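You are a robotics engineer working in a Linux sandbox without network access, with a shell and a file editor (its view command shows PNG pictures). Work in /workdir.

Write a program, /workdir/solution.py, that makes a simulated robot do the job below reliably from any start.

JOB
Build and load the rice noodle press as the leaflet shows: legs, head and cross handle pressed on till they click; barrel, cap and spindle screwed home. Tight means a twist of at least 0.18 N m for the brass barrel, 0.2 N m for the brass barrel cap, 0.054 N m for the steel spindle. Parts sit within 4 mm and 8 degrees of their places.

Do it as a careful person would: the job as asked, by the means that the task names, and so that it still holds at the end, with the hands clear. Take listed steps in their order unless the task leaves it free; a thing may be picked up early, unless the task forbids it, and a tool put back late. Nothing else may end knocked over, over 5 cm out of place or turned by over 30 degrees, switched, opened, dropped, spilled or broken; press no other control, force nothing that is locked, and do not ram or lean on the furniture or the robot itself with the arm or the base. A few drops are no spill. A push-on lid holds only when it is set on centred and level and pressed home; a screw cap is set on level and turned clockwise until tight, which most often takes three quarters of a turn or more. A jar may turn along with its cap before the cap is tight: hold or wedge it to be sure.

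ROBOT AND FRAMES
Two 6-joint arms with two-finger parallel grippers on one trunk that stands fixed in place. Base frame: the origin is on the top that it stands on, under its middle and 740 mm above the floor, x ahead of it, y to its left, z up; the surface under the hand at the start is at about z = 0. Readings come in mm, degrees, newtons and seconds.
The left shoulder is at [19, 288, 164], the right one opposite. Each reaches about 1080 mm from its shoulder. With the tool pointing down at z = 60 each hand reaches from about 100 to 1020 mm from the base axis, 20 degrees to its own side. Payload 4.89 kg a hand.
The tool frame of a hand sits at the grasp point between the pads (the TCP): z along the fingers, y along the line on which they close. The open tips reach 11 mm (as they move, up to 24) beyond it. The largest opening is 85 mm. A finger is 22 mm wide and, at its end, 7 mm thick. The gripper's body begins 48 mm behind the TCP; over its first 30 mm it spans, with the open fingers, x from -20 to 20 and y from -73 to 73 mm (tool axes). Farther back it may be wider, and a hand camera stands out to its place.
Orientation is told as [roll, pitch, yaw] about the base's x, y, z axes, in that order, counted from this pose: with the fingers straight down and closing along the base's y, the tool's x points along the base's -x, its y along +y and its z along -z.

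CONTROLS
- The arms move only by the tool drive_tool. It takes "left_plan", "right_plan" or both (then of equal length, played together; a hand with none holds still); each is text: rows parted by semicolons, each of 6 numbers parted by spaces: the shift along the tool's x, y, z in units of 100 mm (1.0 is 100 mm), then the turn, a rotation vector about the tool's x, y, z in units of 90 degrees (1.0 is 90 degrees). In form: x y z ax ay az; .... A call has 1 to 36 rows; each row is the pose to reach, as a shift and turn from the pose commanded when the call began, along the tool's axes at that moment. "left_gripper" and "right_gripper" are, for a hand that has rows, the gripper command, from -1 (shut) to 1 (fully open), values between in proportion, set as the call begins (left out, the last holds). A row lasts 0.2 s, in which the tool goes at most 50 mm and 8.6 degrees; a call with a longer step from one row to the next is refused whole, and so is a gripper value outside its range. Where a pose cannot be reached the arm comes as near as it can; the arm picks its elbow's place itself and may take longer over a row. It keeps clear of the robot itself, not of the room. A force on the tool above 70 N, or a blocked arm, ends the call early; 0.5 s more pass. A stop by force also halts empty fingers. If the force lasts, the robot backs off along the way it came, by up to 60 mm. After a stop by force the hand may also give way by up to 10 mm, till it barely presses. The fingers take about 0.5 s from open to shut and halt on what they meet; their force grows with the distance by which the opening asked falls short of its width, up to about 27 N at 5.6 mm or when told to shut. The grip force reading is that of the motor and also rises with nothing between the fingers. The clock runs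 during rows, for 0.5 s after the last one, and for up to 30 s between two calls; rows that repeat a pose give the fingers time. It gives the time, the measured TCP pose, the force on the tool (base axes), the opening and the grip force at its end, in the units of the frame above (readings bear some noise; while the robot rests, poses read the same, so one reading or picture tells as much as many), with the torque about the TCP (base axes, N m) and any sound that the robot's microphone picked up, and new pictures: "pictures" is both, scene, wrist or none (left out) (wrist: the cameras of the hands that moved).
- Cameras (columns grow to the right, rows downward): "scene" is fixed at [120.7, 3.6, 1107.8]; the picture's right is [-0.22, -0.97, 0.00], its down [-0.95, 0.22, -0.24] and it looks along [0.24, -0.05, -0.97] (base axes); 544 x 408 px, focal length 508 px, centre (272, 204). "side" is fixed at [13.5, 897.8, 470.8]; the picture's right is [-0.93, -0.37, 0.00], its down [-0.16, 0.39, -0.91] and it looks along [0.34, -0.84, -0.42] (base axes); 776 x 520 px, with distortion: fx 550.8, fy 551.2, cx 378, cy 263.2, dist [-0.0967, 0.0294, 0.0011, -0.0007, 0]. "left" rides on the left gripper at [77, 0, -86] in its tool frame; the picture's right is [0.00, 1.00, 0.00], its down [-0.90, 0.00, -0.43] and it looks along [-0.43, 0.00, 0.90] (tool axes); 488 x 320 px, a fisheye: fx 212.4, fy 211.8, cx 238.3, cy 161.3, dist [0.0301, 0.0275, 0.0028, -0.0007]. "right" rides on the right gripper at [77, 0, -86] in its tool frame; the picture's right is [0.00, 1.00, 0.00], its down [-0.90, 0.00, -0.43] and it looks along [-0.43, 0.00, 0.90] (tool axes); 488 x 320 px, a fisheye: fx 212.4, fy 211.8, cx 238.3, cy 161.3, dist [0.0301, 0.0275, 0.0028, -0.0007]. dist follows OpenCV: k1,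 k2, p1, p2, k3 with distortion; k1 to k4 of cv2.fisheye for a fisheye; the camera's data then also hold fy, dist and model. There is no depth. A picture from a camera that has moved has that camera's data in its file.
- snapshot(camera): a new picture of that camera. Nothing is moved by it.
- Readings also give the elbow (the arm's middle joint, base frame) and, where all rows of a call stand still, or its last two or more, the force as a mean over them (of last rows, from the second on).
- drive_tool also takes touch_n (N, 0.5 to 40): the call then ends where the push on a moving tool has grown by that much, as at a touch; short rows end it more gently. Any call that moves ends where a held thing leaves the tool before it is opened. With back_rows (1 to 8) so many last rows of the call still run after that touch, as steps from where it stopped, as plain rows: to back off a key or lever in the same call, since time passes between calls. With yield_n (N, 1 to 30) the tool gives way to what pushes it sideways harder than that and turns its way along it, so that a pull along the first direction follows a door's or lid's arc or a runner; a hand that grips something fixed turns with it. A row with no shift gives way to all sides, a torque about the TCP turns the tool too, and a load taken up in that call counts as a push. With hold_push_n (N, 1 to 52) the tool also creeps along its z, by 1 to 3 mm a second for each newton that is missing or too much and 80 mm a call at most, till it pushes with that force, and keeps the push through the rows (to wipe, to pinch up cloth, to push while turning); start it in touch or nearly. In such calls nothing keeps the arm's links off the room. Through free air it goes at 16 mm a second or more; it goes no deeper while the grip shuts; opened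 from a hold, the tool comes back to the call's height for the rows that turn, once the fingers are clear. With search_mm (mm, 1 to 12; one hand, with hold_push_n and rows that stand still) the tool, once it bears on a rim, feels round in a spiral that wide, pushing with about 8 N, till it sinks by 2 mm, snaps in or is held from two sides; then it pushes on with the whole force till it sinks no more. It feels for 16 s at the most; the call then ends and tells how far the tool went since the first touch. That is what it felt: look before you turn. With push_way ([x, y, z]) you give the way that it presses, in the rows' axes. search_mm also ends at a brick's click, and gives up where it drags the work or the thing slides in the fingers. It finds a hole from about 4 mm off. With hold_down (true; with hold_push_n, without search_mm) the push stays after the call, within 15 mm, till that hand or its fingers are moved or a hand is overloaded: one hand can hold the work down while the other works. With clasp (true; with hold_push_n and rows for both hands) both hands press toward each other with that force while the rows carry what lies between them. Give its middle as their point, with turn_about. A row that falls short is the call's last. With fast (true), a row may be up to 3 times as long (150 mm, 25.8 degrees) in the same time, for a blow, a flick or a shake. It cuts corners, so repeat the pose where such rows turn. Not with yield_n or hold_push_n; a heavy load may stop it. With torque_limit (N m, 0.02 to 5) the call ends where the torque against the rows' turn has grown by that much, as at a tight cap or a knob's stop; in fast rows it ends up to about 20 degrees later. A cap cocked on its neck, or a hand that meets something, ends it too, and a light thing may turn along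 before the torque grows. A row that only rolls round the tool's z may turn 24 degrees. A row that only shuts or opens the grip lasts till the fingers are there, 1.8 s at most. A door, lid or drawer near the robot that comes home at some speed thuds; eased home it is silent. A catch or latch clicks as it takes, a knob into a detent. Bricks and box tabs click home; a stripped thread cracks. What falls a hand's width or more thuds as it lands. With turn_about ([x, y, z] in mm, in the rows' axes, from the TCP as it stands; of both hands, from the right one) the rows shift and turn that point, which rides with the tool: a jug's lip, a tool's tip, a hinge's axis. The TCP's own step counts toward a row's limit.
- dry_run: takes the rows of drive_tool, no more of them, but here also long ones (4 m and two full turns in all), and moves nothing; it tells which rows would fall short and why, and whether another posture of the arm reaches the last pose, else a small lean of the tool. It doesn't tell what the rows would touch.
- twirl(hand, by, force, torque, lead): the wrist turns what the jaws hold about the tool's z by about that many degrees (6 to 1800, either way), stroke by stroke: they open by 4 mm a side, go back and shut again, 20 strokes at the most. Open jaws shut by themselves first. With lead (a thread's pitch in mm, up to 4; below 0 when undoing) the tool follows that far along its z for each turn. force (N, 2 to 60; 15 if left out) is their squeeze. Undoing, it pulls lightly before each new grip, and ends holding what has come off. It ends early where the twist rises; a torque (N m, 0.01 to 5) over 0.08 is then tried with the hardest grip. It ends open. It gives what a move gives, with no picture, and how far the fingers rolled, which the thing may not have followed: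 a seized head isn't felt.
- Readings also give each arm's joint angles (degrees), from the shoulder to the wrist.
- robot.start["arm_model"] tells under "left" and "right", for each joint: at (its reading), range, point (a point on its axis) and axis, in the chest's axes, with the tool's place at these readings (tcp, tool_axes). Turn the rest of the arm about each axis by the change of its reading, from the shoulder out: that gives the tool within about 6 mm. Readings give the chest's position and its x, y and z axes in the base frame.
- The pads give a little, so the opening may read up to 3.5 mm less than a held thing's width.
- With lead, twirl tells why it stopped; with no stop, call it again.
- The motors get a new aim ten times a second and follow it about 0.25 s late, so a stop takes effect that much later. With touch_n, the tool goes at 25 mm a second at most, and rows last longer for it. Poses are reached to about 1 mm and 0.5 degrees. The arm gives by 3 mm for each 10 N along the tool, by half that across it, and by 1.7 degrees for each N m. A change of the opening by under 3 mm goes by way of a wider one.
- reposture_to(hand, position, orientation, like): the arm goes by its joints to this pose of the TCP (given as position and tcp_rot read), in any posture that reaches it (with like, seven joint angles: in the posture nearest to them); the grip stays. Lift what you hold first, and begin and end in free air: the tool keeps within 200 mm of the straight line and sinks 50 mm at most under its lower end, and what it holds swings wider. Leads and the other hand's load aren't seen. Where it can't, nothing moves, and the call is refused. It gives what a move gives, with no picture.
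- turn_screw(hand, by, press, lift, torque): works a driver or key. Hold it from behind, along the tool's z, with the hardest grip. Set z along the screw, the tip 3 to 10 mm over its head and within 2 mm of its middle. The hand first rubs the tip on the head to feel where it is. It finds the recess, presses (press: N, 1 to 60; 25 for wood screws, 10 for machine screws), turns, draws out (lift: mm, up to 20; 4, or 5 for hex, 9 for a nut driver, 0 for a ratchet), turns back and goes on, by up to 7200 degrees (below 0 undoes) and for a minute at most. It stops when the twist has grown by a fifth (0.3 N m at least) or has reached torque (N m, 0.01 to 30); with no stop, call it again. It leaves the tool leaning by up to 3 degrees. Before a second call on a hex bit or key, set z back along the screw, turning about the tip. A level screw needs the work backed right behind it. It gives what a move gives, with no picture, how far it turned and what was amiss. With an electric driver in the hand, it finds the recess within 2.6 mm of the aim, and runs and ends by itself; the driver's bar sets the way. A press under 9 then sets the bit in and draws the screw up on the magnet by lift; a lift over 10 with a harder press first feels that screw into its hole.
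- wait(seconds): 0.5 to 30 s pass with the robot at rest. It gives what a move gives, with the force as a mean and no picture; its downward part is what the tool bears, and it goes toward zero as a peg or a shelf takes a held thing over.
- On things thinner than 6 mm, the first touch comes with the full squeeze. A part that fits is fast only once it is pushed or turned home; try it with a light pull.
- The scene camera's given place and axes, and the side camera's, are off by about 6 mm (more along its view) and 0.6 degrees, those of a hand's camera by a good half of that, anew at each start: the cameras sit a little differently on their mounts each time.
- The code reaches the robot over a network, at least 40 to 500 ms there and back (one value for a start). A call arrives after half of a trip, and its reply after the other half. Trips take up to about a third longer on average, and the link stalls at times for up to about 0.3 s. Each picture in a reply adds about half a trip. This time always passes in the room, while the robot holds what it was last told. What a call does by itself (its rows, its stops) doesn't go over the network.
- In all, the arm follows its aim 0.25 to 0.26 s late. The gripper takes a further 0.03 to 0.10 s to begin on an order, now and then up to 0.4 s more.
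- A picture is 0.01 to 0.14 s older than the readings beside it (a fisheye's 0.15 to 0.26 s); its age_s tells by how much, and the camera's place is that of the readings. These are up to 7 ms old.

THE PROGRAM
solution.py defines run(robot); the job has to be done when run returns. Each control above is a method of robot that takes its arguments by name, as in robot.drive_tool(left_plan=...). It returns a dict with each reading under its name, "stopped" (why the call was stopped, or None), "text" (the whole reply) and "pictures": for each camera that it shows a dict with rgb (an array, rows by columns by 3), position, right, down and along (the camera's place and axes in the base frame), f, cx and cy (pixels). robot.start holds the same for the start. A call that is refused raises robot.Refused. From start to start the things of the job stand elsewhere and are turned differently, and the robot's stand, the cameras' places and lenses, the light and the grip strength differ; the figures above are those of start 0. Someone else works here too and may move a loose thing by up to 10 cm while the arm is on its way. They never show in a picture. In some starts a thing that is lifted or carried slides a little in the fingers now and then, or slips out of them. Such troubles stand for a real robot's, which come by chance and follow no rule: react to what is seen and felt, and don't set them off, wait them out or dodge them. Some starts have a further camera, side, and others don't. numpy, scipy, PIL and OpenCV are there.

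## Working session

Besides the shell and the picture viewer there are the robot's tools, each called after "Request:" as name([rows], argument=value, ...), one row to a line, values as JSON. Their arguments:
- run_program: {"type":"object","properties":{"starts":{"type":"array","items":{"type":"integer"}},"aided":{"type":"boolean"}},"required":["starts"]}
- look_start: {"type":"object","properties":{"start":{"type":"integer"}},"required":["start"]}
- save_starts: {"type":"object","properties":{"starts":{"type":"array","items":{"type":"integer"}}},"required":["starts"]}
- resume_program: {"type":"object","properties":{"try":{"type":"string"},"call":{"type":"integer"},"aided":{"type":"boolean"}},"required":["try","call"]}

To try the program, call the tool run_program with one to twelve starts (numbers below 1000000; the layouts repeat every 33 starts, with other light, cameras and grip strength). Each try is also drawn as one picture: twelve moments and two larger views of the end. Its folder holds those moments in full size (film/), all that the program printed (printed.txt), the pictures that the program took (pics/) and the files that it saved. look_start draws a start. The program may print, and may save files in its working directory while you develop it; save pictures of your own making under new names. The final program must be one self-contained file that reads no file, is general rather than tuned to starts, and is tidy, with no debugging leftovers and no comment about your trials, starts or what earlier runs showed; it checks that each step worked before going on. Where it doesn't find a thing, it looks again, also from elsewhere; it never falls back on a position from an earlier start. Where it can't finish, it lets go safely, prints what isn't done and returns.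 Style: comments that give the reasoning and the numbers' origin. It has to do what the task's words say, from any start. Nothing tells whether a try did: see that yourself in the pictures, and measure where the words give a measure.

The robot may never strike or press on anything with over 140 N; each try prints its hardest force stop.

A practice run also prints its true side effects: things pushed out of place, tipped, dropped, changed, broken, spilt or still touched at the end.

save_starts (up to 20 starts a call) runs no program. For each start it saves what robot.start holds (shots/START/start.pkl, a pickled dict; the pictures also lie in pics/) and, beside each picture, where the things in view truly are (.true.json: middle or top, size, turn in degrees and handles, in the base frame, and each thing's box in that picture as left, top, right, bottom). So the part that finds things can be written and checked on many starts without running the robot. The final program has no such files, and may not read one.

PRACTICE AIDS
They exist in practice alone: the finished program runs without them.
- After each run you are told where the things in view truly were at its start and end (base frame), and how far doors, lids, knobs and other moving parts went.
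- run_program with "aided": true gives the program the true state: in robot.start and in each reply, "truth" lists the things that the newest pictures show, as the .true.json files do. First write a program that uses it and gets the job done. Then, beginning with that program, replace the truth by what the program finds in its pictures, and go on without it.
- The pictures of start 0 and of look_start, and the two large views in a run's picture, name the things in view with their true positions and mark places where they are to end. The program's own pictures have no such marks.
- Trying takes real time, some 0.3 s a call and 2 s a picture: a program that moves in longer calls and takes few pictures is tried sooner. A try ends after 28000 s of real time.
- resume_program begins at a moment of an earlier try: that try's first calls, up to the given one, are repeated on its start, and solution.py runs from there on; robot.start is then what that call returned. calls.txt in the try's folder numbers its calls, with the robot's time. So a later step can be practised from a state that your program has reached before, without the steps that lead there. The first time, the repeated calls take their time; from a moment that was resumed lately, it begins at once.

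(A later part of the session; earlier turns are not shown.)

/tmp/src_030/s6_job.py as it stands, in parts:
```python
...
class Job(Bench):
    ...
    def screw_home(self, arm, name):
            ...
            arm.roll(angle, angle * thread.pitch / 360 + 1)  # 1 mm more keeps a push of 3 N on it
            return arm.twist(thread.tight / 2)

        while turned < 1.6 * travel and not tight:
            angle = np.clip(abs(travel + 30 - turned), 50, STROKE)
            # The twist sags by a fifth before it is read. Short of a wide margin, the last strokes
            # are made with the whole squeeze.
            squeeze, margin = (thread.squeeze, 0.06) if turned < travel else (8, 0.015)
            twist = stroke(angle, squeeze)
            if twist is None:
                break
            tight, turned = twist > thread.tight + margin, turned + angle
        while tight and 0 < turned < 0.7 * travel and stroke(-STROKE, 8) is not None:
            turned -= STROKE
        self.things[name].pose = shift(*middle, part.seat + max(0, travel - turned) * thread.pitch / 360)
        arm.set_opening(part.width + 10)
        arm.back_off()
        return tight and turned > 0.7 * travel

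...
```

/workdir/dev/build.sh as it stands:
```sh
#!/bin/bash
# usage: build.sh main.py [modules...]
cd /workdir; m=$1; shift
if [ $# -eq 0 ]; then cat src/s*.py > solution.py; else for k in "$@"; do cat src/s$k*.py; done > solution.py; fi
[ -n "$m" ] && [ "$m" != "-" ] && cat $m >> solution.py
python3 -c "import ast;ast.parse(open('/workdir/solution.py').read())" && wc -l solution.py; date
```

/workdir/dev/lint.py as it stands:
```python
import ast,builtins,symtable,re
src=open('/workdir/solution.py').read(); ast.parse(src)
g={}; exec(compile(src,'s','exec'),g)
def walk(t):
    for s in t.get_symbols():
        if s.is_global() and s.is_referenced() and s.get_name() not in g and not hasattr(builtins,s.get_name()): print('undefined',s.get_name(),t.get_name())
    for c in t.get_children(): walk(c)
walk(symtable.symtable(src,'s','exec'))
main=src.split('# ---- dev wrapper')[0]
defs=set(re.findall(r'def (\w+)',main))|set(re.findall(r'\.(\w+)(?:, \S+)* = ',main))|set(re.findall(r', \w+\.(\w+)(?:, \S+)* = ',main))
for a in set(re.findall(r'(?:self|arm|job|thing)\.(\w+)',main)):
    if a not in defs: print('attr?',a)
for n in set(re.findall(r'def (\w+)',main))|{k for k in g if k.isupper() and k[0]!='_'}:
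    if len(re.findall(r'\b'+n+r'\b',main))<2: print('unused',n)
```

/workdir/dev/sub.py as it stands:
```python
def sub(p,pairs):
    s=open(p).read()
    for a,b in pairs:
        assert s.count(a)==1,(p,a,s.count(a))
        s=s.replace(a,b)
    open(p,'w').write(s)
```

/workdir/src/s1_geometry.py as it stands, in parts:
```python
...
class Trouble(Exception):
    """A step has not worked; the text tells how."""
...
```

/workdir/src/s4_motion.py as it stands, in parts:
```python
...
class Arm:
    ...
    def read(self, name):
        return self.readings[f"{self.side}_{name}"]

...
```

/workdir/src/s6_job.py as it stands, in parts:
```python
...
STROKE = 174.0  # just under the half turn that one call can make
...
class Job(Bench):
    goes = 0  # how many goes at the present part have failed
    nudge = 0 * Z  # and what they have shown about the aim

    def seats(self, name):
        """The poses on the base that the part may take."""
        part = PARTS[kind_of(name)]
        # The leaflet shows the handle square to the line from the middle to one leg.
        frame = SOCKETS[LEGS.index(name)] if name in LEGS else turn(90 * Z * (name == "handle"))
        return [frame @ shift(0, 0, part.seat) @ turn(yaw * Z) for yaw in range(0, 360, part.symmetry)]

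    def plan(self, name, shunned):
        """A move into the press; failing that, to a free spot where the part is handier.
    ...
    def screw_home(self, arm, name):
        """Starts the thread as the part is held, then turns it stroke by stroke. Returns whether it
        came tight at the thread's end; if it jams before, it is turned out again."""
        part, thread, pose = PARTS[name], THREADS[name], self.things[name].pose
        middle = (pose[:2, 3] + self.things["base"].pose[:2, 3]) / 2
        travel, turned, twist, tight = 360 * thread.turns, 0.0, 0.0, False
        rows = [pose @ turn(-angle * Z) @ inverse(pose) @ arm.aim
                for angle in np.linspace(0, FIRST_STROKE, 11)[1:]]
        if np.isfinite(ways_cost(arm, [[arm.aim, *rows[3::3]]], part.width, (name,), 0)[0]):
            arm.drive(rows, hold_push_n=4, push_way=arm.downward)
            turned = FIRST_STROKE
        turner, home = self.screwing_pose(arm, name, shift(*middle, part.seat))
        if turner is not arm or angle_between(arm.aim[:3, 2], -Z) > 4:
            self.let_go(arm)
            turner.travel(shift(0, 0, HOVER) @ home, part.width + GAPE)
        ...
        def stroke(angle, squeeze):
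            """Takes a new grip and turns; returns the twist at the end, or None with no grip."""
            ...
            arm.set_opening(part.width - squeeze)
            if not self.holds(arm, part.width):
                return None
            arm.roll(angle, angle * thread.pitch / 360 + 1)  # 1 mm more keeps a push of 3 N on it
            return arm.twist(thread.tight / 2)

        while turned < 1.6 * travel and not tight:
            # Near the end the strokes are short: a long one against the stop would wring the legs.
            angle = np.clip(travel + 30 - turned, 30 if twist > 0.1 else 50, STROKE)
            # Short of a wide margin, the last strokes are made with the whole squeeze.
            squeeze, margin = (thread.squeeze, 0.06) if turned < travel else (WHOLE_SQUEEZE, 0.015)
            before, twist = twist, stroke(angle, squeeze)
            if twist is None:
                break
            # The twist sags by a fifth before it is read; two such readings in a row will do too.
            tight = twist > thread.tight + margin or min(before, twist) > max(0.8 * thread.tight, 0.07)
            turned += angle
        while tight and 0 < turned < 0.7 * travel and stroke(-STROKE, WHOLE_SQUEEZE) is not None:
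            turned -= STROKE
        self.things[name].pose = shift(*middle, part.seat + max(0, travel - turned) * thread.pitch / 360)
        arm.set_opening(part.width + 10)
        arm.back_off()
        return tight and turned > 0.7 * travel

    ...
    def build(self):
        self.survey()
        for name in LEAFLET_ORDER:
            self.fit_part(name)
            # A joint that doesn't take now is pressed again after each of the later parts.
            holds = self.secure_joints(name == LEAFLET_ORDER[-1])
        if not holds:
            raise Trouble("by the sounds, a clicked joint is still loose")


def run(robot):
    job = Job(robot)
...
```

```bash
cd /workdir && cat src/s4_motion.py; cat dev/main_dev.py; cat dev/main_drop.py
```

```text
# ---------------------------------------------------------------------------------- the room

# The camera mast between the arms, as capsules: foot, plate, pole.
MAST = [((0, 0, 0), (0, 0, 40), 52), ((-85, 0, 100), (52, 0, 100), 32),
        ((0, 0, 105), (-180, 0, 850), 20)]
BACK_WALL, SHELF_FRONT, SHELF_UNDER = 730.0, 400.0, 650.0
LEAFLET_TOP = 265.0
SAFE_HEIGHT = 95.0  # over the tallest loose part: the legs in their holders reach 86


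class Room:
    """What the arms have to keep clear of. Until they are seen, walls and leaflet count as near."""

    def __init__(self):
        self.right_edge, self.left_edge = -520.0, 620.0
        self.things = {}

    def fixed_distance(self, points):
        x, y, z = np.moveaxis(points, -1, 0)
        # A wall stands just behind the table's right edge; on the left lies another's work.
        distance = np.minimum(y - self.right_edge + 10, BACK_WALL - x)
        distance = np.minimum(distance, np.maximum(self.left_edge + 70 - y,
                                                   z - np.where(x > 440, LEAFLET_TOP, 130)))
        distance = np.minimum(distance, np.maximum(SHELF_FRONT - x, SHELF_UNDER - z))
        for start, end, radius in MAST:
            mast = capsule_distance(points, np.array(start, float), np.array(end, float), radius)
            distance = np.minimum(distance, mast - 8)
        leaflet = self.things.get("leaflet")
        pose, half_width = (leaflet.pose, 210) if leaflet else (shift(460, 0, 0), 400)
        x, y, z = np.moveaxis(apply(inverse(pose), points), -1, 0)
        slope = np.radians(LEAFLET_SLOPE)
        easel = np.maximum(np.maximum(z * np.cos(slope) - x * np.sin(slope), z - LEAFLET_TOP),
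                           np.abs(y) - half_width)
        return np.minimum(distance, easel + 8)

    def thing_distance(self, points, radii, skip=()):
        """How far each row of spheres stays from the table and the things on it."""
        distance = points[..., 2] - radii
        for name, thing in self.things.items():
            near = np.linalg.norm(points - thing.centre, axis=-1) < thing.radius + radii + 40
            if name not in skip and name != "leaflet" and near.any():
                sizes = np.broadcast_to(radii, near.shape)[near]
                distance[near] = np.minimum(distance[near],
                                            thing.distance(points[near], sizes + 30) - sizes)
        return distance.min(1)


# ---------------------------------------------------------------------------------- moving

ROW_MM, ROW_DEGREES, ROWS = 45.0, 8.0, 36  # just under what one row and one call may hold
CAMERA_PLACE = np.array([77.0, 0.0, -86.0])  # in the tool frame
SIGHT = np.array([-0.36, 0.0, 0.933])  # a line of sight well clear of the fingers
# The controller halts the hand some way off the robot; by dry_run, these margins to the foot,
# column, shoulder, upper arm and forearm, and to the other arm, keep out of that zone.
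OWN_MARGINS, OTHER_MARGIN = {0: 28, 1: 37, 2: 27, 3: 35, 5: 15}, 37
PARK = solve_arm("right", tool_pose([290, -400, 540]))  # high, and short of the shelf


class Arm:
    """One arm: its readings, its commanded pose and moves that keep clear of the room."""

    def __init__(self, robot, side, room, readings):
        self.robot, self.side, self.room, self.readings = robot, side, room, readings
        self.other = None
        self.camera = Camera()
        self.aim = self.pose
        self.load = None  # the name of the part in the fingers
        self.hold, self.width = np.eye(4), 0.0  # its pose in the tool frame, and between the pads
        self.random = np.random.default_rng(0)

    def read(self, name):
        return self.readings[f"{self.side}_{name}"]

    @property
    def pose(self):
        return tool_pose(self.read("position"), *self.read("tcp_rot"))

    @property
    def joints(self):
        return np.delete(self.read("joint angles"), 2)  # the third reading is no joint

    @property
    def opening(self):
        return float(np.clip(self.read("grip_width"), 0, FULL_OPEN))

    @property
    def parked(self):
        return np.abs(self.joints - PARK)[:5].max() < 3

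    @property
    def downward(self):
        return [round(float(v), 4) for v in -self.aim[2, :3]]

    def twist(self, worth):
        """The torque that holds back a clockwise turn. One reading is off by 0.03 N m, so one that
        is worth knowing is taken three times."""
        twists = [self.read("torque")[2]]
        while len(twists) < 3 and np.mean(twists) > max(worth, 0.06):
            twists.append(self.call("wait", seconds=0.5)[f"{self.side}_torque"][2])
        return np.mean(twists)

    def call(self, control, **arguments):
        """Calls a control and keeps its readings. Joints snap as they take and pop as they give,
        so the sounds tell how many of them hold: "clicked"."""
        try:
            reply = getattr(self.robot, control)(**arguments)
        except self.robot.Refused as refusal:
            raise Blocked(f"a call is refused ({refusal})") from refusal
        self.readings.update(reply)
        heard = " ".join(line for line in reply["text"].splitlines() if line.startswith("heard"))
        for sound in re.findall("snap|pop", heard):
            self.readings["clicked"] = max(0, self.readings["clicked"] + (1 if sound == "snap" else -1))
        if self.load:
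            self.room.things[self.load].pose = self.pose @ self.hold
        return reply

    def look(self):
        picture = self.call("snapshot", camera=self.side)["pictures"][self.side]
        spheres = []
        for arm in (self, self.other):
            hand = hand_spheres(arm.opening) + (0, 0, 0, 1.5)
            hand = hand[hand[:, 0] < 50] if arm is self else hand
            centres, radii = link_spheres(chain(arm.side, arm.joints)[1][:6 if arm is self else 9])
            spheres += [np.c_[apply(arm.pose, hand[:, :3]), hand[:, 3]], np.c_[centres[0], radii]]
        return View(picture, self.camera, np.vstack(spheres))

    def look_from(self, pose):
        """A view from the pose, or from as near to it as the arm gets."""
        with contextlib.suppress(Blocked):
            self.travel(pose, None if self.load else FULL_OPEN)
        return self.look()

    def clearance(self, joints, opening=None, skip=(), planning=False):
        """For each row of joints: the slack left over the margins to robot and room, the
        distance to the things, and the height. Plans count on the other arm being parked."""
        tool, links = chain(self.side, joints)
        hand = hand_spheres(self.opening if opening is None else opening)
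        if self.load and not planning:
            load = Thing(self.room.things[self.load].kind, self.hold).surface(14.0)
            hand = np.vstack([hand, np.c_[load, np.ones(len(load))]])
        centres, radii = link_spheres(links[2:])
        carried = np.einsum("nij,kj->nki", tool[:, :3, :3], hand[:, :3]) + tool[:, None, :3, 3]
        centres, radii = np.concatenate([centres, carried], 1), np.r_[radii, hand[:, 3]]
        slack = (self.room.fixed_distance(centres) - radii).min(1) - 12
        for link, margin in OWN_MARGINS.items():
            start, end, radius = links[link]
            count = len(hand) + 5 * (link < 5)  # with the last wrist housing, which ends the links
            apart = capsule_distance(centres[:, -count:], start[:, None], end[:, None], radius)
            slack = np.minimum(slack, (apart - radii[-count:]).min(1) - margin)
        tool, others = chain(self.other.side, PARK if planning else self.other.joints)
        others = [(a[0], b[0], r) for a, b, r in others]
        others.append((apply(tool[0], (0, 0, -80)), apply(tool[0], (0, 0, -30)), 95))
        for start, end, radius in others:
            apart = capsule_distance(centres, start, end, radius) - radii
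            slack = np.minimum(slack, apart.min(1) - OTHER_MARGIN)
        # The larger a sphere, the rougher it stands for the real shape.
        things = self.room.thing_distance(centres, 1.15 * radii - 0.5, (self.load, *skip))
        return slack, things, (centres[..., 2] - radii).min(1)

    def route(self, goal, opening):
        """Joint angles along a free way to the goal: the shortest through a net of random poses,
        whose links are checked only as they are needed."""
        start = self.joints
        slack, things, height = self.clearance(np.array([start, goal]), opening)
        least = (min(0, slack.min()) - 1, min(25, 0.8 * things.min() - 1),
                 min(SAFE_HEIGHT, height.min() - 2))

        def between(a, b, step):
            return np.linspace(a, b, int(np.abs(b - a).max() / step) + 2)

        def clear(rows):
            return np.all([v >= b for v, b in zip(self.clearance(rows, opening), least)], 0)

        def free(a, b):
            return all(clear(between(a, b, step)).all() for step in (12, 2))

        if free(start, goal):
            return between(start, goal, 0.5)
        ends = chain(self.side, np.array([start, goal]))[0]
        vias = [solve_arm(self.side, shift(0, 0, up) @ end @ shift(0, 0, -back))
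                for end in ends for up, back in ((40, 0), (100, 0), (0, 50), (50, 50), (-150, 0))]
        for k in range(300):
            place = blend(*ends, self.random.uniform())[:3, 3] + 50 * Z
            place = place if k % 2 else (300, place[1], 260)  # the middle of the free room
            vias.append(solve_arm(self.side, tool_pose(place + self.random.normal(0, 70, 3),
                                                       *self.random.normal(0, 14, 2))))
            if vias[-1] is not None:
                vias[-1][5] = start[5] + (goal[5] - start[5]) * self.random.uniform()
        vias = np.array([start] + [via for via in vias if via is not None])
        nodes = np.vstack([start, goal, vias[1:][clear(vias)[1:]][:90]])
        # Long links are seldom free, so they count for more; each corner costs a little too.
        lengths = np.linalg.norm((nodes[:, None] - nodes) * (1, 1, 1, 0.6, 0.6, 0.3), axis=-1)
        lengths, checked = lengths + lengths ** 2 / 200 + 6, set()
        for _ in range(500):
            before = csgraph.dijkstra(lengths, indices=1, return_predecessors=True)[1]
            if before[0] < 0:
                break
            way = [0]
            while way[-1] != 1:
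                way.append(before[way[-1]])
            for a, b in zip(way, way[1:]):
                if (a, b) not in checked and not free(nodes[a], nodes[b]):
                    lengths[a, b] = lengths[b, a] = np.inf
                    break
                checked.add((a, b))
            else:
                return np.vstack([between(nodes[a], nodes[b], 0.5) for a, b in zip(way, way[1:])])
        raise Blocked(f"the {self.side} arm finds no free way")

    def drive(self, poses, opening=None, **options):
        """One call of drive_tool through the poses; keeps track of the commanded pose."""
        steps = [inverse(self.aim) @ pose for pose in poses]
        rows = [np.r_[step[:3, 3] / 100, turn_of(step) / 90] for step in steps]
        options[f"{self.side}_plan"] = "; ".join(" ".join(f"{v:.5f}" for v in r) for r in rows)
        if opening is not None:
            options[f"{self.side}_gripper"] = float(np.clip(opening / FULL_OPEN * 2 - 1, -1, 1))
        reply = self.call("drive_tool", **options)
        astray = gap(self.pose, poses[-1]) > 7 + 0.3 * np.linalg.norm(self.read("contact_force")) \
            or turn_between(self.pose, poses[-1]) > 3 \
            or "out of reach" in reply["text"]
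        reply["arrived"] = not (reply["stopped"] or astray)
        self.aim = poses[-1] if reply["arrived"] and "hold_push_n" not in options else self.pose
        if "left the tool" in reply["text"] and self.load:
            raise Slipped(f"the {self.load} has slipped out of the fingers")
        return reply

    def play(self, path, speed=1.0, pace=1.0, rest=1, opening=None, **options):
        """Drives along a path of poses, easing in and out; pace slows its single steps."""
        steps = [max(gap(a, b) / ROW_MM, turn_between(a, b) / ROW_DEGREES)
                 for a, b in zip(path, path[1:])]
        done = np.r_[0, np.cumsum(np.divide(steps, pace))] + 1e-9 * np.arange(len(path))
        count = 1
        while True:
            k = np.arange(count)
            sizes = speed * np.minimum(1, np.minimum((k + 1) / 3, (count - k) / 4))
            if sizes.sum() >= done[-1]:
                break
            count += 1
        marks = np.interp(np.cumsum(sizes) / sizes.sum() * done[-1], done, np.arange(len(path)))
        lows = np.minimum(marks.astype(int), len(path) - 2)
        poses = [blend(path[low], path[low + 1], mark - low) for low, mark in zip(lows, marks)]
        poses += poses[-1:] * rest
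        while True:
            count = 1  # a call's rows are rotation vectors, so it turns by less than half a turn
            while count < min(ROWS, len(poses)) and turn_between(self.aim, poses[count]) < 170:
                count += 1
            reply = self.drive(poses[:count], opening, **options)
            poses, opening = poses[count:], None
            if not poses or not reply["arrived"]:
                return reply

    def line(self, goal, speed=1.0, **options):
        return self.play([self.aim, goal], speed, **options)

    def roll(self, angle, sink=0.0):
        """Turns the tool about its own z while it goes along it; such rows may turn 24 degrees."""
        calls = int(abs(angle) / 178) + 1
        for _ in range(calls):
            shares = np.linspace(0, 1 / calls, int(abs(angle) / calls / 22) + 2)[1:]
            reply = self.drive([self.aim @ shift(share * sink * Z) @ turn(share * angle * Z)
                                for share in shares])
        return reply

    def go_to(self, joints, opening=None):
        """Goes to these joint angles through free air; slowly near things, as it cuts corners."""
        widest = self.opening if opening is None else max(opening, self.opening)
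        for _ in range(3):
            way = self.route(joints, widest)
            way = way[min(2, len(way) - 1):]
            room = np.repeat(self.clearance(way[::4], widest)[1], 4)[:len(way)]
            pace = np.clip(ndimage.minimum_filter1d(room, 25) / 30, 0.25, 1)
            if self.play([self.aim, *chain(self.side, way)[0]], 1, pace, 2, opening)["arrived"]:
                return
        raise Blocked(f"the {self.side} arm is stopped on its way")

    def travel(self, goal, opening=None):
        """Goes to a pose through free air, once the other arm is parked."""
        joints = solve_arm(self.side, goal)
        if joints is None:
            raise Blocked(f"a pose is out of the {self.side} arm's reach")
        self.other.park()
        self.go_to(joints, opening)

    def park(self):
        if not self.parked:
            self.go_to(PARK)

    def settle(self, goal, within=0.6):
        """The joints stick by a few mm after a move; small nudges take that out. The height
        matters half as much as the rest."""
        for _ in range(3):
            miss = inverse(self.pose) @ goal
            off = np.linalg.norm((goal - self.pose)[:3, 3] * (1, 1, 0.5))
            if off < within and np.linalg.norm(turn_of(miss)) < 0.6:
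                break
            nudge = blend(np.eye(4), miss, 0.7)
            if np.linalg.norm(turn_of(miss)) < 0.45:
                nudge[:3, :3] = np.eye(3)
            self.line(self.aim @ nudge, 0.1, rest=0)

    def set_opening(self, opening):
        return self.drive([self.aim], opening)

    def back_off(self, distance=70.0):
        """Draws the hand back along its fingers, as far as that is free."""
        for share in (1, 0.7, 0.4):
            goal = self.aim @ shift(0, 0, -share * distance)
            joints = solve_arm(self.side, goal)
            if joints is not None and self.clearance(joints)[0][0] > -3:
                return self.line(goal, 0.4, rest=2)
        return self.line(shift(0, 0, 0.6 * distance) @ self.aim, 0.4, rest=2)

    def viewpoint(self, target, seen_from, distance, along):
        """The cost and the tool pose of a look at the target: along a given line, or else from a
        direction well apart from those in seen_from."""
        choices = []
        for yaw, pitch in itertools.product(range(0, 360, 20), (0, 15, 30, 45, -15, -30)):
            pose = tool_pose(np.zeros(3), 0, pitch, yaw)
            sight = pose[:3, :3] @ SIGHT
            pose[:3, 3] = target - distance * sight - pose[:3, :3] @ CAMERA_PLACE
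            pose[:3, 3] -= sight * max(0, (SAFE_HEIGHT + 30 - pose[2, 3]) / -sight[2])
            joints = solve_arm(self.side, pose)
            if joints is not None:
                apart = min((angle_between(sight, old) for old in seen_from), default=45)
                cost = 12 * angle_between(sight, along) if along is not None \
                    else 8 * max(0, 36 - apart) + 4 * max(0, angle_between(sight, -Z) - 35)
                choices.append((cost + np.abs(joints - self.joints).max() + abs(pitch), pose, joints))
        choices.sort(key=lambda choice: choice[0])
        for cost, pose, joints in choices:
            slack, things, _ = self.clearance(joints, FULL_OPEN, planning=True)
            sight = np.linspace(apply(pose, CAMERA_PLACE), target, 20)[:-3]
            links = chain(self.side, joints)[1][:4] + chain(self.other.side, PARK)[1]
            hidden = any(capsule_distance(sight, a[0], b[0], r).min() < 10 for a, b, r in links)
            if slack[0] > 8 and things[0] > 25 and not hidden \
                    and self.room.fixed_distance(sight).min() > 0 \
                    and self.room.thing_distance(sight[None], np.zeros(1))[0] > 0:
                return cost + 60 * (not self.other.parked), pose
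        return np.inf, None


# ---- dev wrapper: logging only
import time as _time, pickle as _pickle, traceback as _tb
np.set_printoptions(precision=1,suppress=True,linewidth=170,legacy='1.25')
_SKIP=('clock','left_','right_','chest','left joints','right joints','taken','stops so far')
_NAME={'noodle press base':'base','noodle dish':'dish','pierced brass disc':'disc','rice dough roll':'dough','wooden piston':'piston','steel leg':'leg','three-armed press head':'head','brass barrel':'barrel','brass barrel cap':'cap','steel spindle':'spindle','cross handle':'handle','noodle press leaflet':'leaflet','press barrel board':'right board','press frame board':'left board'}
_G={'truth':[],'views':[],'n':0,'clock':0,'snd':''}
def _log(*a):
    with open('log.txt','a') as f: f.write(' '.join(str(x) for x in a)+'\n')
def _note(*a):
    t=f'[{_G["n"]}|{_G["clock"]:.0f}] '+' '.join(str(x) for x in a); _log('*',t)
    with open('notes.txt','a') as f: f.write(t+'\n')
class _Logged:
    def __init__(s,robot): s.r=robot; s.start=robot.start; s.Refused=robot.Refused
    def __getattr__(s,name):
        def f(**a):
            _G['n']+=1
            short={k:(f'{v.count(";")+1}r[{" ".join("%.3g"%float(x) for x in v.split(";")[-1].split())}]' if k.endswith('_plan') else v) for k,v in a.items()}
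            t0=_time.time()
            try: r=getattr(s.r,name)(**a)
            except Exception as e: _note('REFUSED',name,short,e); raise
            _G['clock']=r.get('clock') or _G['clock']
            if name=='snapshot': _G['truth']=r.get('truth') or []
            extra=[l[:150] for l in r.get('text','').split('\n') if not l.startswith(_SKIP)]
            _G['snd']+=''.join('+' if w=='snap' else '-' for w in re.findall('snap|pop',' '.join(l for l in r.get('text','').split('\n') if l.startswith('heard'))))
            x=[x for x in SIDES if x+'_plan' in a]
            _log(f'#{_G["n"]} t={r.get("clock")} r{_time.time()-t0:.1f}',name[:5],' '.join(f'{k}={v}' for k,v in short.items()),*[f'| {r[x+"_position"]} {r[x+"_tcp_rot"]} F{r[x+"_contact_force"]} T{r[x+"_torque"][2]} w{r[x+"_grip_width"]} f{r[x+"_finger_force"]}' for x in x],extra or '')
            bad=[l for l in extra if any(w in l for w in('leant','blocked','out of reach','left the tool','thud','crack','above'))]
            if bad: _note('!!',bad)
            return r
        return f
def _err(th):
    c=[t for t in _G['truth'] if _NAME.get(t['name'])==th.kind]
    if not c: return ''
    def cen(t): return np.array(t['centre'])-(18*heading(t['yaw']+90) if th.kind=='head' else 0)
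    t=min(c,key=lambda t:np.linalg.norm(cen(t)-th.centre)); return f'err{th.centre-cen(t)} tilt {tilt_of(th.pose):.0f}/{t["tilt"]}'
def _wrap(cls,name,after=None,before=None):
    old=getattr(cls,name)
    def new(s,*a,**k):
        b=before(s,*a,**k) if before else None
        r=old(s,*a,**k)
        if after: after(s,r,b,*a,**k)
        return r
    setattr(cls,name,new)
def _look(s,v,b):
    v.n=_G['n']; rec=dict(n=_G['n'],side=s.side,pic=dict(v.picture),tool=s.pose,opening=s.opening,depth=v.robot_depth.astype(np.float16),error=s.camera.error,table=s.camera.table,truth=_G['truth'],things={n:(t.kind,t.pose) for n,t in s.room.things.items()},load=s.load,hold=s.hold)
    with open('views.pkl','ab') as f: _pickle.dump(rec,f)
_wrap(Arm,'look',_look)
_wrap(Bench,'survey',lambda s,r,b:_note('survey',s.room.right_edge,s.room.left_edge,'doubted',s.doubted,[np.r_[a.camera.error[:3,3],turn_of(a.camera.error)] for a in s.arms],'; '.join(f'{n} {t.centre.round()} {t.score:.2f}'+(f' t{tilt_of(t.pose):.0f}' if t.play is LOOSE else '') for n,t in s.things.items())))
_wrap(Bench,'search',lambda s,r,b,n:_note('found',n,s.things[n].centre,'%.2f'%s.things[n].score,'tilt %.0f'%tilt_of(s.things[n].pose),_err(s.things[n])),lambda s,n:_note('SEARCH',n))
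_wrap(Bench,'inspect',lambda s,r,b,n:_note('inspect',n,'%.2f'%s.things[n].score,'tilt %.0f'%tilt_of(s.things[n].pose),_err(s.things[n])))
_wrap(Bench,'as_seen',lambda s,r,b,n,v:r is not None and (_note if r.score<.35 else _log)('  as_seen',n,'%.2f'%r.score,'moved %.1f'%gap(r.pose,s.things[n].pose),_err(s.things[n])))
_wrap(Bench,'confirm',lambda s,r,b,n,v:_note('confirm',n,'%.2f'%s.things[n].score,'moved %.1f'%gap(b,s.things[n].pose),_err(s.things[n])),lambda s,n,v:s.things[n].pose)
_wrap(Job,'plan',lambda s,r,b,n,sh:_note('PLAN',n,r[0].arm.side,tuple(r[0].grasp),'%.0f'%r[0].cost,'' if r[1] else 'STAGE') if r[0] else _note('SHOVE',n))
_wrap(Job,'grip',lambda s,r,b,a,t,w:r or _note('GRIP FAILED',a.opening,(inverse(t)@a.pose)[:3,3]))
_wrap(Bench,'fit_load',lambda s,r,b,a,v:_note('load','%.2f'%s.things[a.load].score,'' if r else 'UNCONFIRMED','d',(a.hold-b)[:3,3],turn_of(a.hold@inverse(b)),_err(s.things[a.load])),lambda s,a,v:a.hold)
_wrap(Job,'lower',lambda s,r,b,a,se:_note('lower',r,f'calls {_G["n"]-b} xyz',(a.pose-se)[:3,3],'clicked',s.readings['clicked']),lambda *a:_G['n'])
_wrap(Job,'check_seated',lambda s,r,b,n,f=True:_note('seated' if r else 'NOT SEATED',n,_err(s.things[n]),'calls',_G['n']-b,'clicked',s.readings['clicked']),lambda *a:_G['n'])
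_wrap(Job,'press',lambda s,r,b,p,f=7,w=-Z:_note('press' if w[2]<-.5 else 'SIDE',p.round(),f,_G['snd'][b:],'->',s.readings['clicked'],'' if r else 'NOT DONE'),lambda s,*a:len(_G['snd']))
_wrap(Job,'free_hands',None,lambda s,n,sl:_note('SLIP' if sl else 'TROUBLE',[(a.load,a.pose[:3,3]) for a in s.arms if a.load]))
_wrap(Job,'screw_home',lambda s,r,b,a,n:_note('screwed' if r else 'NOT TIGHT',n,'twists',_G.pop('tw',[]),'clicked',s.readings['clicked']))
_wrap(Arm,'twist',lambda s,r,b,w:_G.setdefault('tw',[]).append(round(float(r),2)))
_wrap(Job,'set_aside',None,lambda s,a,p=None:_note('ASIDE',a.load))
_rib=rib_offsets
def rib_offsets(b,v):
    r=list(_rib(b,v)); _note('RIBS',np.round(r,2).tolist(),b.pose[:3,2]); return r
_oldinit=Trouble.__init__
Trouble.__init__=lambda s,t:(_oldinit(s,t),_note('RAISE',t))[0]
_build=Job.build
def _b(s):
    try: _build(s); _note('DONE clicked',s.readings['clicked'])
    except Trouble: raise
    except Exception: _note('CRASH',_tb.format_exc()[-1500:]); raise
Job.build=_b
_run=run
def run(robot):
    t0=_time.time()
    try: _run(_Logged(robot))
    except Exception: _note('CRASH',_tb.format_exc()[-1500:]); print('CRASH')
    import resource,os; _note('END real %.0f cpu %.0f rss %d'%(_time.time()-t0,_time.process_time(),resource.getrusage(0).ru_maxrss/1024),os.uname()[1])


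# ---- drop torture: lets parts fall on purpose
_T={'rng':None,'todo':{},'calls':0}
_olddrive=Arm.drive
def _drive(s,poses,opening=None,**o):
    if _T['rng'] is None:
        _T['rng']=g=np.random.default_rng(int(abs(s.robot.start['left_position'][0]*1000+s.robot.start['right_position'][1]*10))+SEED)
        _T['todo']={n:(2 if g.uniform()<.25 else 3,g.uniform(.15,1)) for n in LEAFLET_ORDER if g.uniform()<ODDS.get(n,.3)}
        _note('TORTURE',_T['todo'])
    _T['calls']=_T['calls']+1 if s.load else 0
    if s.load in _T['todo'] and _T['todo'][s.load][0]==_T['calls'] and len(poses)>3:
        share=_T['todo'].pop(s.load)[1]; k=max(1,min(len(poses)-2,int(share*(len(poses)-2))))
        _olddrive(s,poses[:k],opening,**o); _olddrive(s,poses[k:k+2],s.width+7); _olddrive(s,[s.aim],0)
        _note('DROPPED',s.load,s.room.things[s.load].centre,'base',s.room.things['base'].centre)
        raise Slipped(f"the {s.load} has slipped out of the fingers")
    return _olddrive(s,poses,opening,**o)
Arm.drive=_drive
SEED=0
ODDS={'leg 1':.2,'leg 2':.1,'leg 3':.2,'handle':.7,'spindle':.5,'cap':.5}
```

```bash
cd /workdir && cat > /tmp/e1.py <<'EOF'
exec(open('dev/sub.py').read())
sub('src/s6_job.py',[
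('''    nudge = 0 * Z  # and what they have shown about the aim
''','''    nudge = 0 * Z  # and what they have shown about the aim
    unsure = ()  # the screwed parts on which the fingers slid short of the twist that is asked for
'''),
('''        travel, turned, twist, tight = 360 * thread.turns, 0.0, 0.0, False
''','''        travel, turned, twists, tight = 360 * thread.turns, 0.0, [0.0], False
'''),
('''30 if twist > 0.1 else 50, STROKE)''','''30 if twists[-1] > 0.1 else 50, STROKE)'''),
('''            before, twist = twist, stroke(angle, squeeze)
            if twist is None:
                break
            # The twist sags by a fifth before it is read; two such readings in a row will do too.
            tight = twist > thread.tight + margin or min(before, twist) > max(0.8 * thread.tight, 0.07)
            turned += angle
''','''            twist = stroke(angle, squeeze)
            if twist is None:
                break
            turned, twists = turned + angle, twists + [twist]
            # The twist sags by a fifth before it is read; two such readings in a row will do too.
            tight = twist > thread.tight + margin or min(twists[-2:]) > max(0.8 * thread.tight, 0.07)
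            if not tight and min(twists[-4:]) > max(0.5 * thread.tight, 0.07):
                tight, self.unsure = True, (*self.unsure, name)  # it is as tight as this grip gets it
'''),
('''            raise Trouble("by the sounds, a clicked joint is still loose")
''','''            raise Trouble("by the sounds, a clicked joint is still loose")
        if self.unsure:
            raise Trouble(f"the fingers slid on the {' and the '.join(self.unsure)} short of tight")
'''),
])
EOF
python3 /tmp/e1.py && dev/build.sh dev/main_dev.py && python3 dev/lint.py | tail -20
```

```text
2291 solution.py
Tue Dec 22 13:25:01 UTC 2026
undefined angle top
undefined spoke top
undefined y top
undefined socket top
undefined way top
undefined holder top
attr? count
attr? back
attr? border
attr? share
attr? bevel
attr? normals
attr? goes
attr? solids
```

```bash
cd /workdir && grep -n -A8 "^THREADS\|^Thread" src/*.py | head -40; grep -n "FIRST_STROKE" src/*.py
```

```text
src/s5_planning.py:25:Thread = namedtuple("Thread", "pitch turns tight squeeze")
src/s5_planning.py:26:THREADS = {"barrel": Thread(2.0, 3, 0.18, 4.5), "cap": Thread(2.0, 3, 0.2, 8.0),
src/s5_planning.py-27-           "spindle": Thread(5.0, 4, 0.054, 3.7)}
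src/s5_planning.py-28-REVERSIBLE = ("disc", "dough", "piston")  # alike at both ends
src/s5_planning.py-29-CLICKERS = ("leg", "head", "handle")
src/s5_planning.py-30-SUNK = ("disc", "dough", "piston")  # their seats lie deeper in the press than the fingers can go
src/s5_planning.py-31-DISH_WALL = 34.0  # its slope from the upright; it is too wide for the hand and is pinched there
src/s5_planning.py-32-GAPE, HOVER, SHOVE, FIRST_STROKE = 16.0, 70.0, 45.0, 72.0
src/s5_planning.py-33-
src/s5_planning.py-34-Grasp = namedtuple("Grasp", "hold azimuth tilt flip")
src/s5_planning.py:32:GAPE, HOVER, SHOVE, FIRST_STROKE = 16.0, 70.0, 45.0, 72.0
src/s5_planning.py:101:            ways[-1] += [down @ turn(-share * FIRST_STROKE * Z) @ tool for share in (0.5, 1)]
src/s6_job.py:576:                for angle in np.linspace(0, FIRST_STROKE, 11)[1:]]
src/s6_job.py:579:            turned = FIRST_STROKE
```

```bash
cd /workdir && cat > /tmp/e1.py <<'EOF'
exec(open('dev/sub.py').read())
sub('src/s6_job.py',[
('''            if not tight and min(twists[-4:]) > max(0.5 * thread.tight, 0.07):
''','''            if not tight and turned > travel + 120 and min(twists[-4:]) > max(thread.tight / 2, 0.07):
'''),
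])
EOF
python3 /tmp/e1.py && dev/build.sh dev/main_dev.py
```

```text
2291 solution.py
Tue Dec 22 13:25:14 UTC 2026
```

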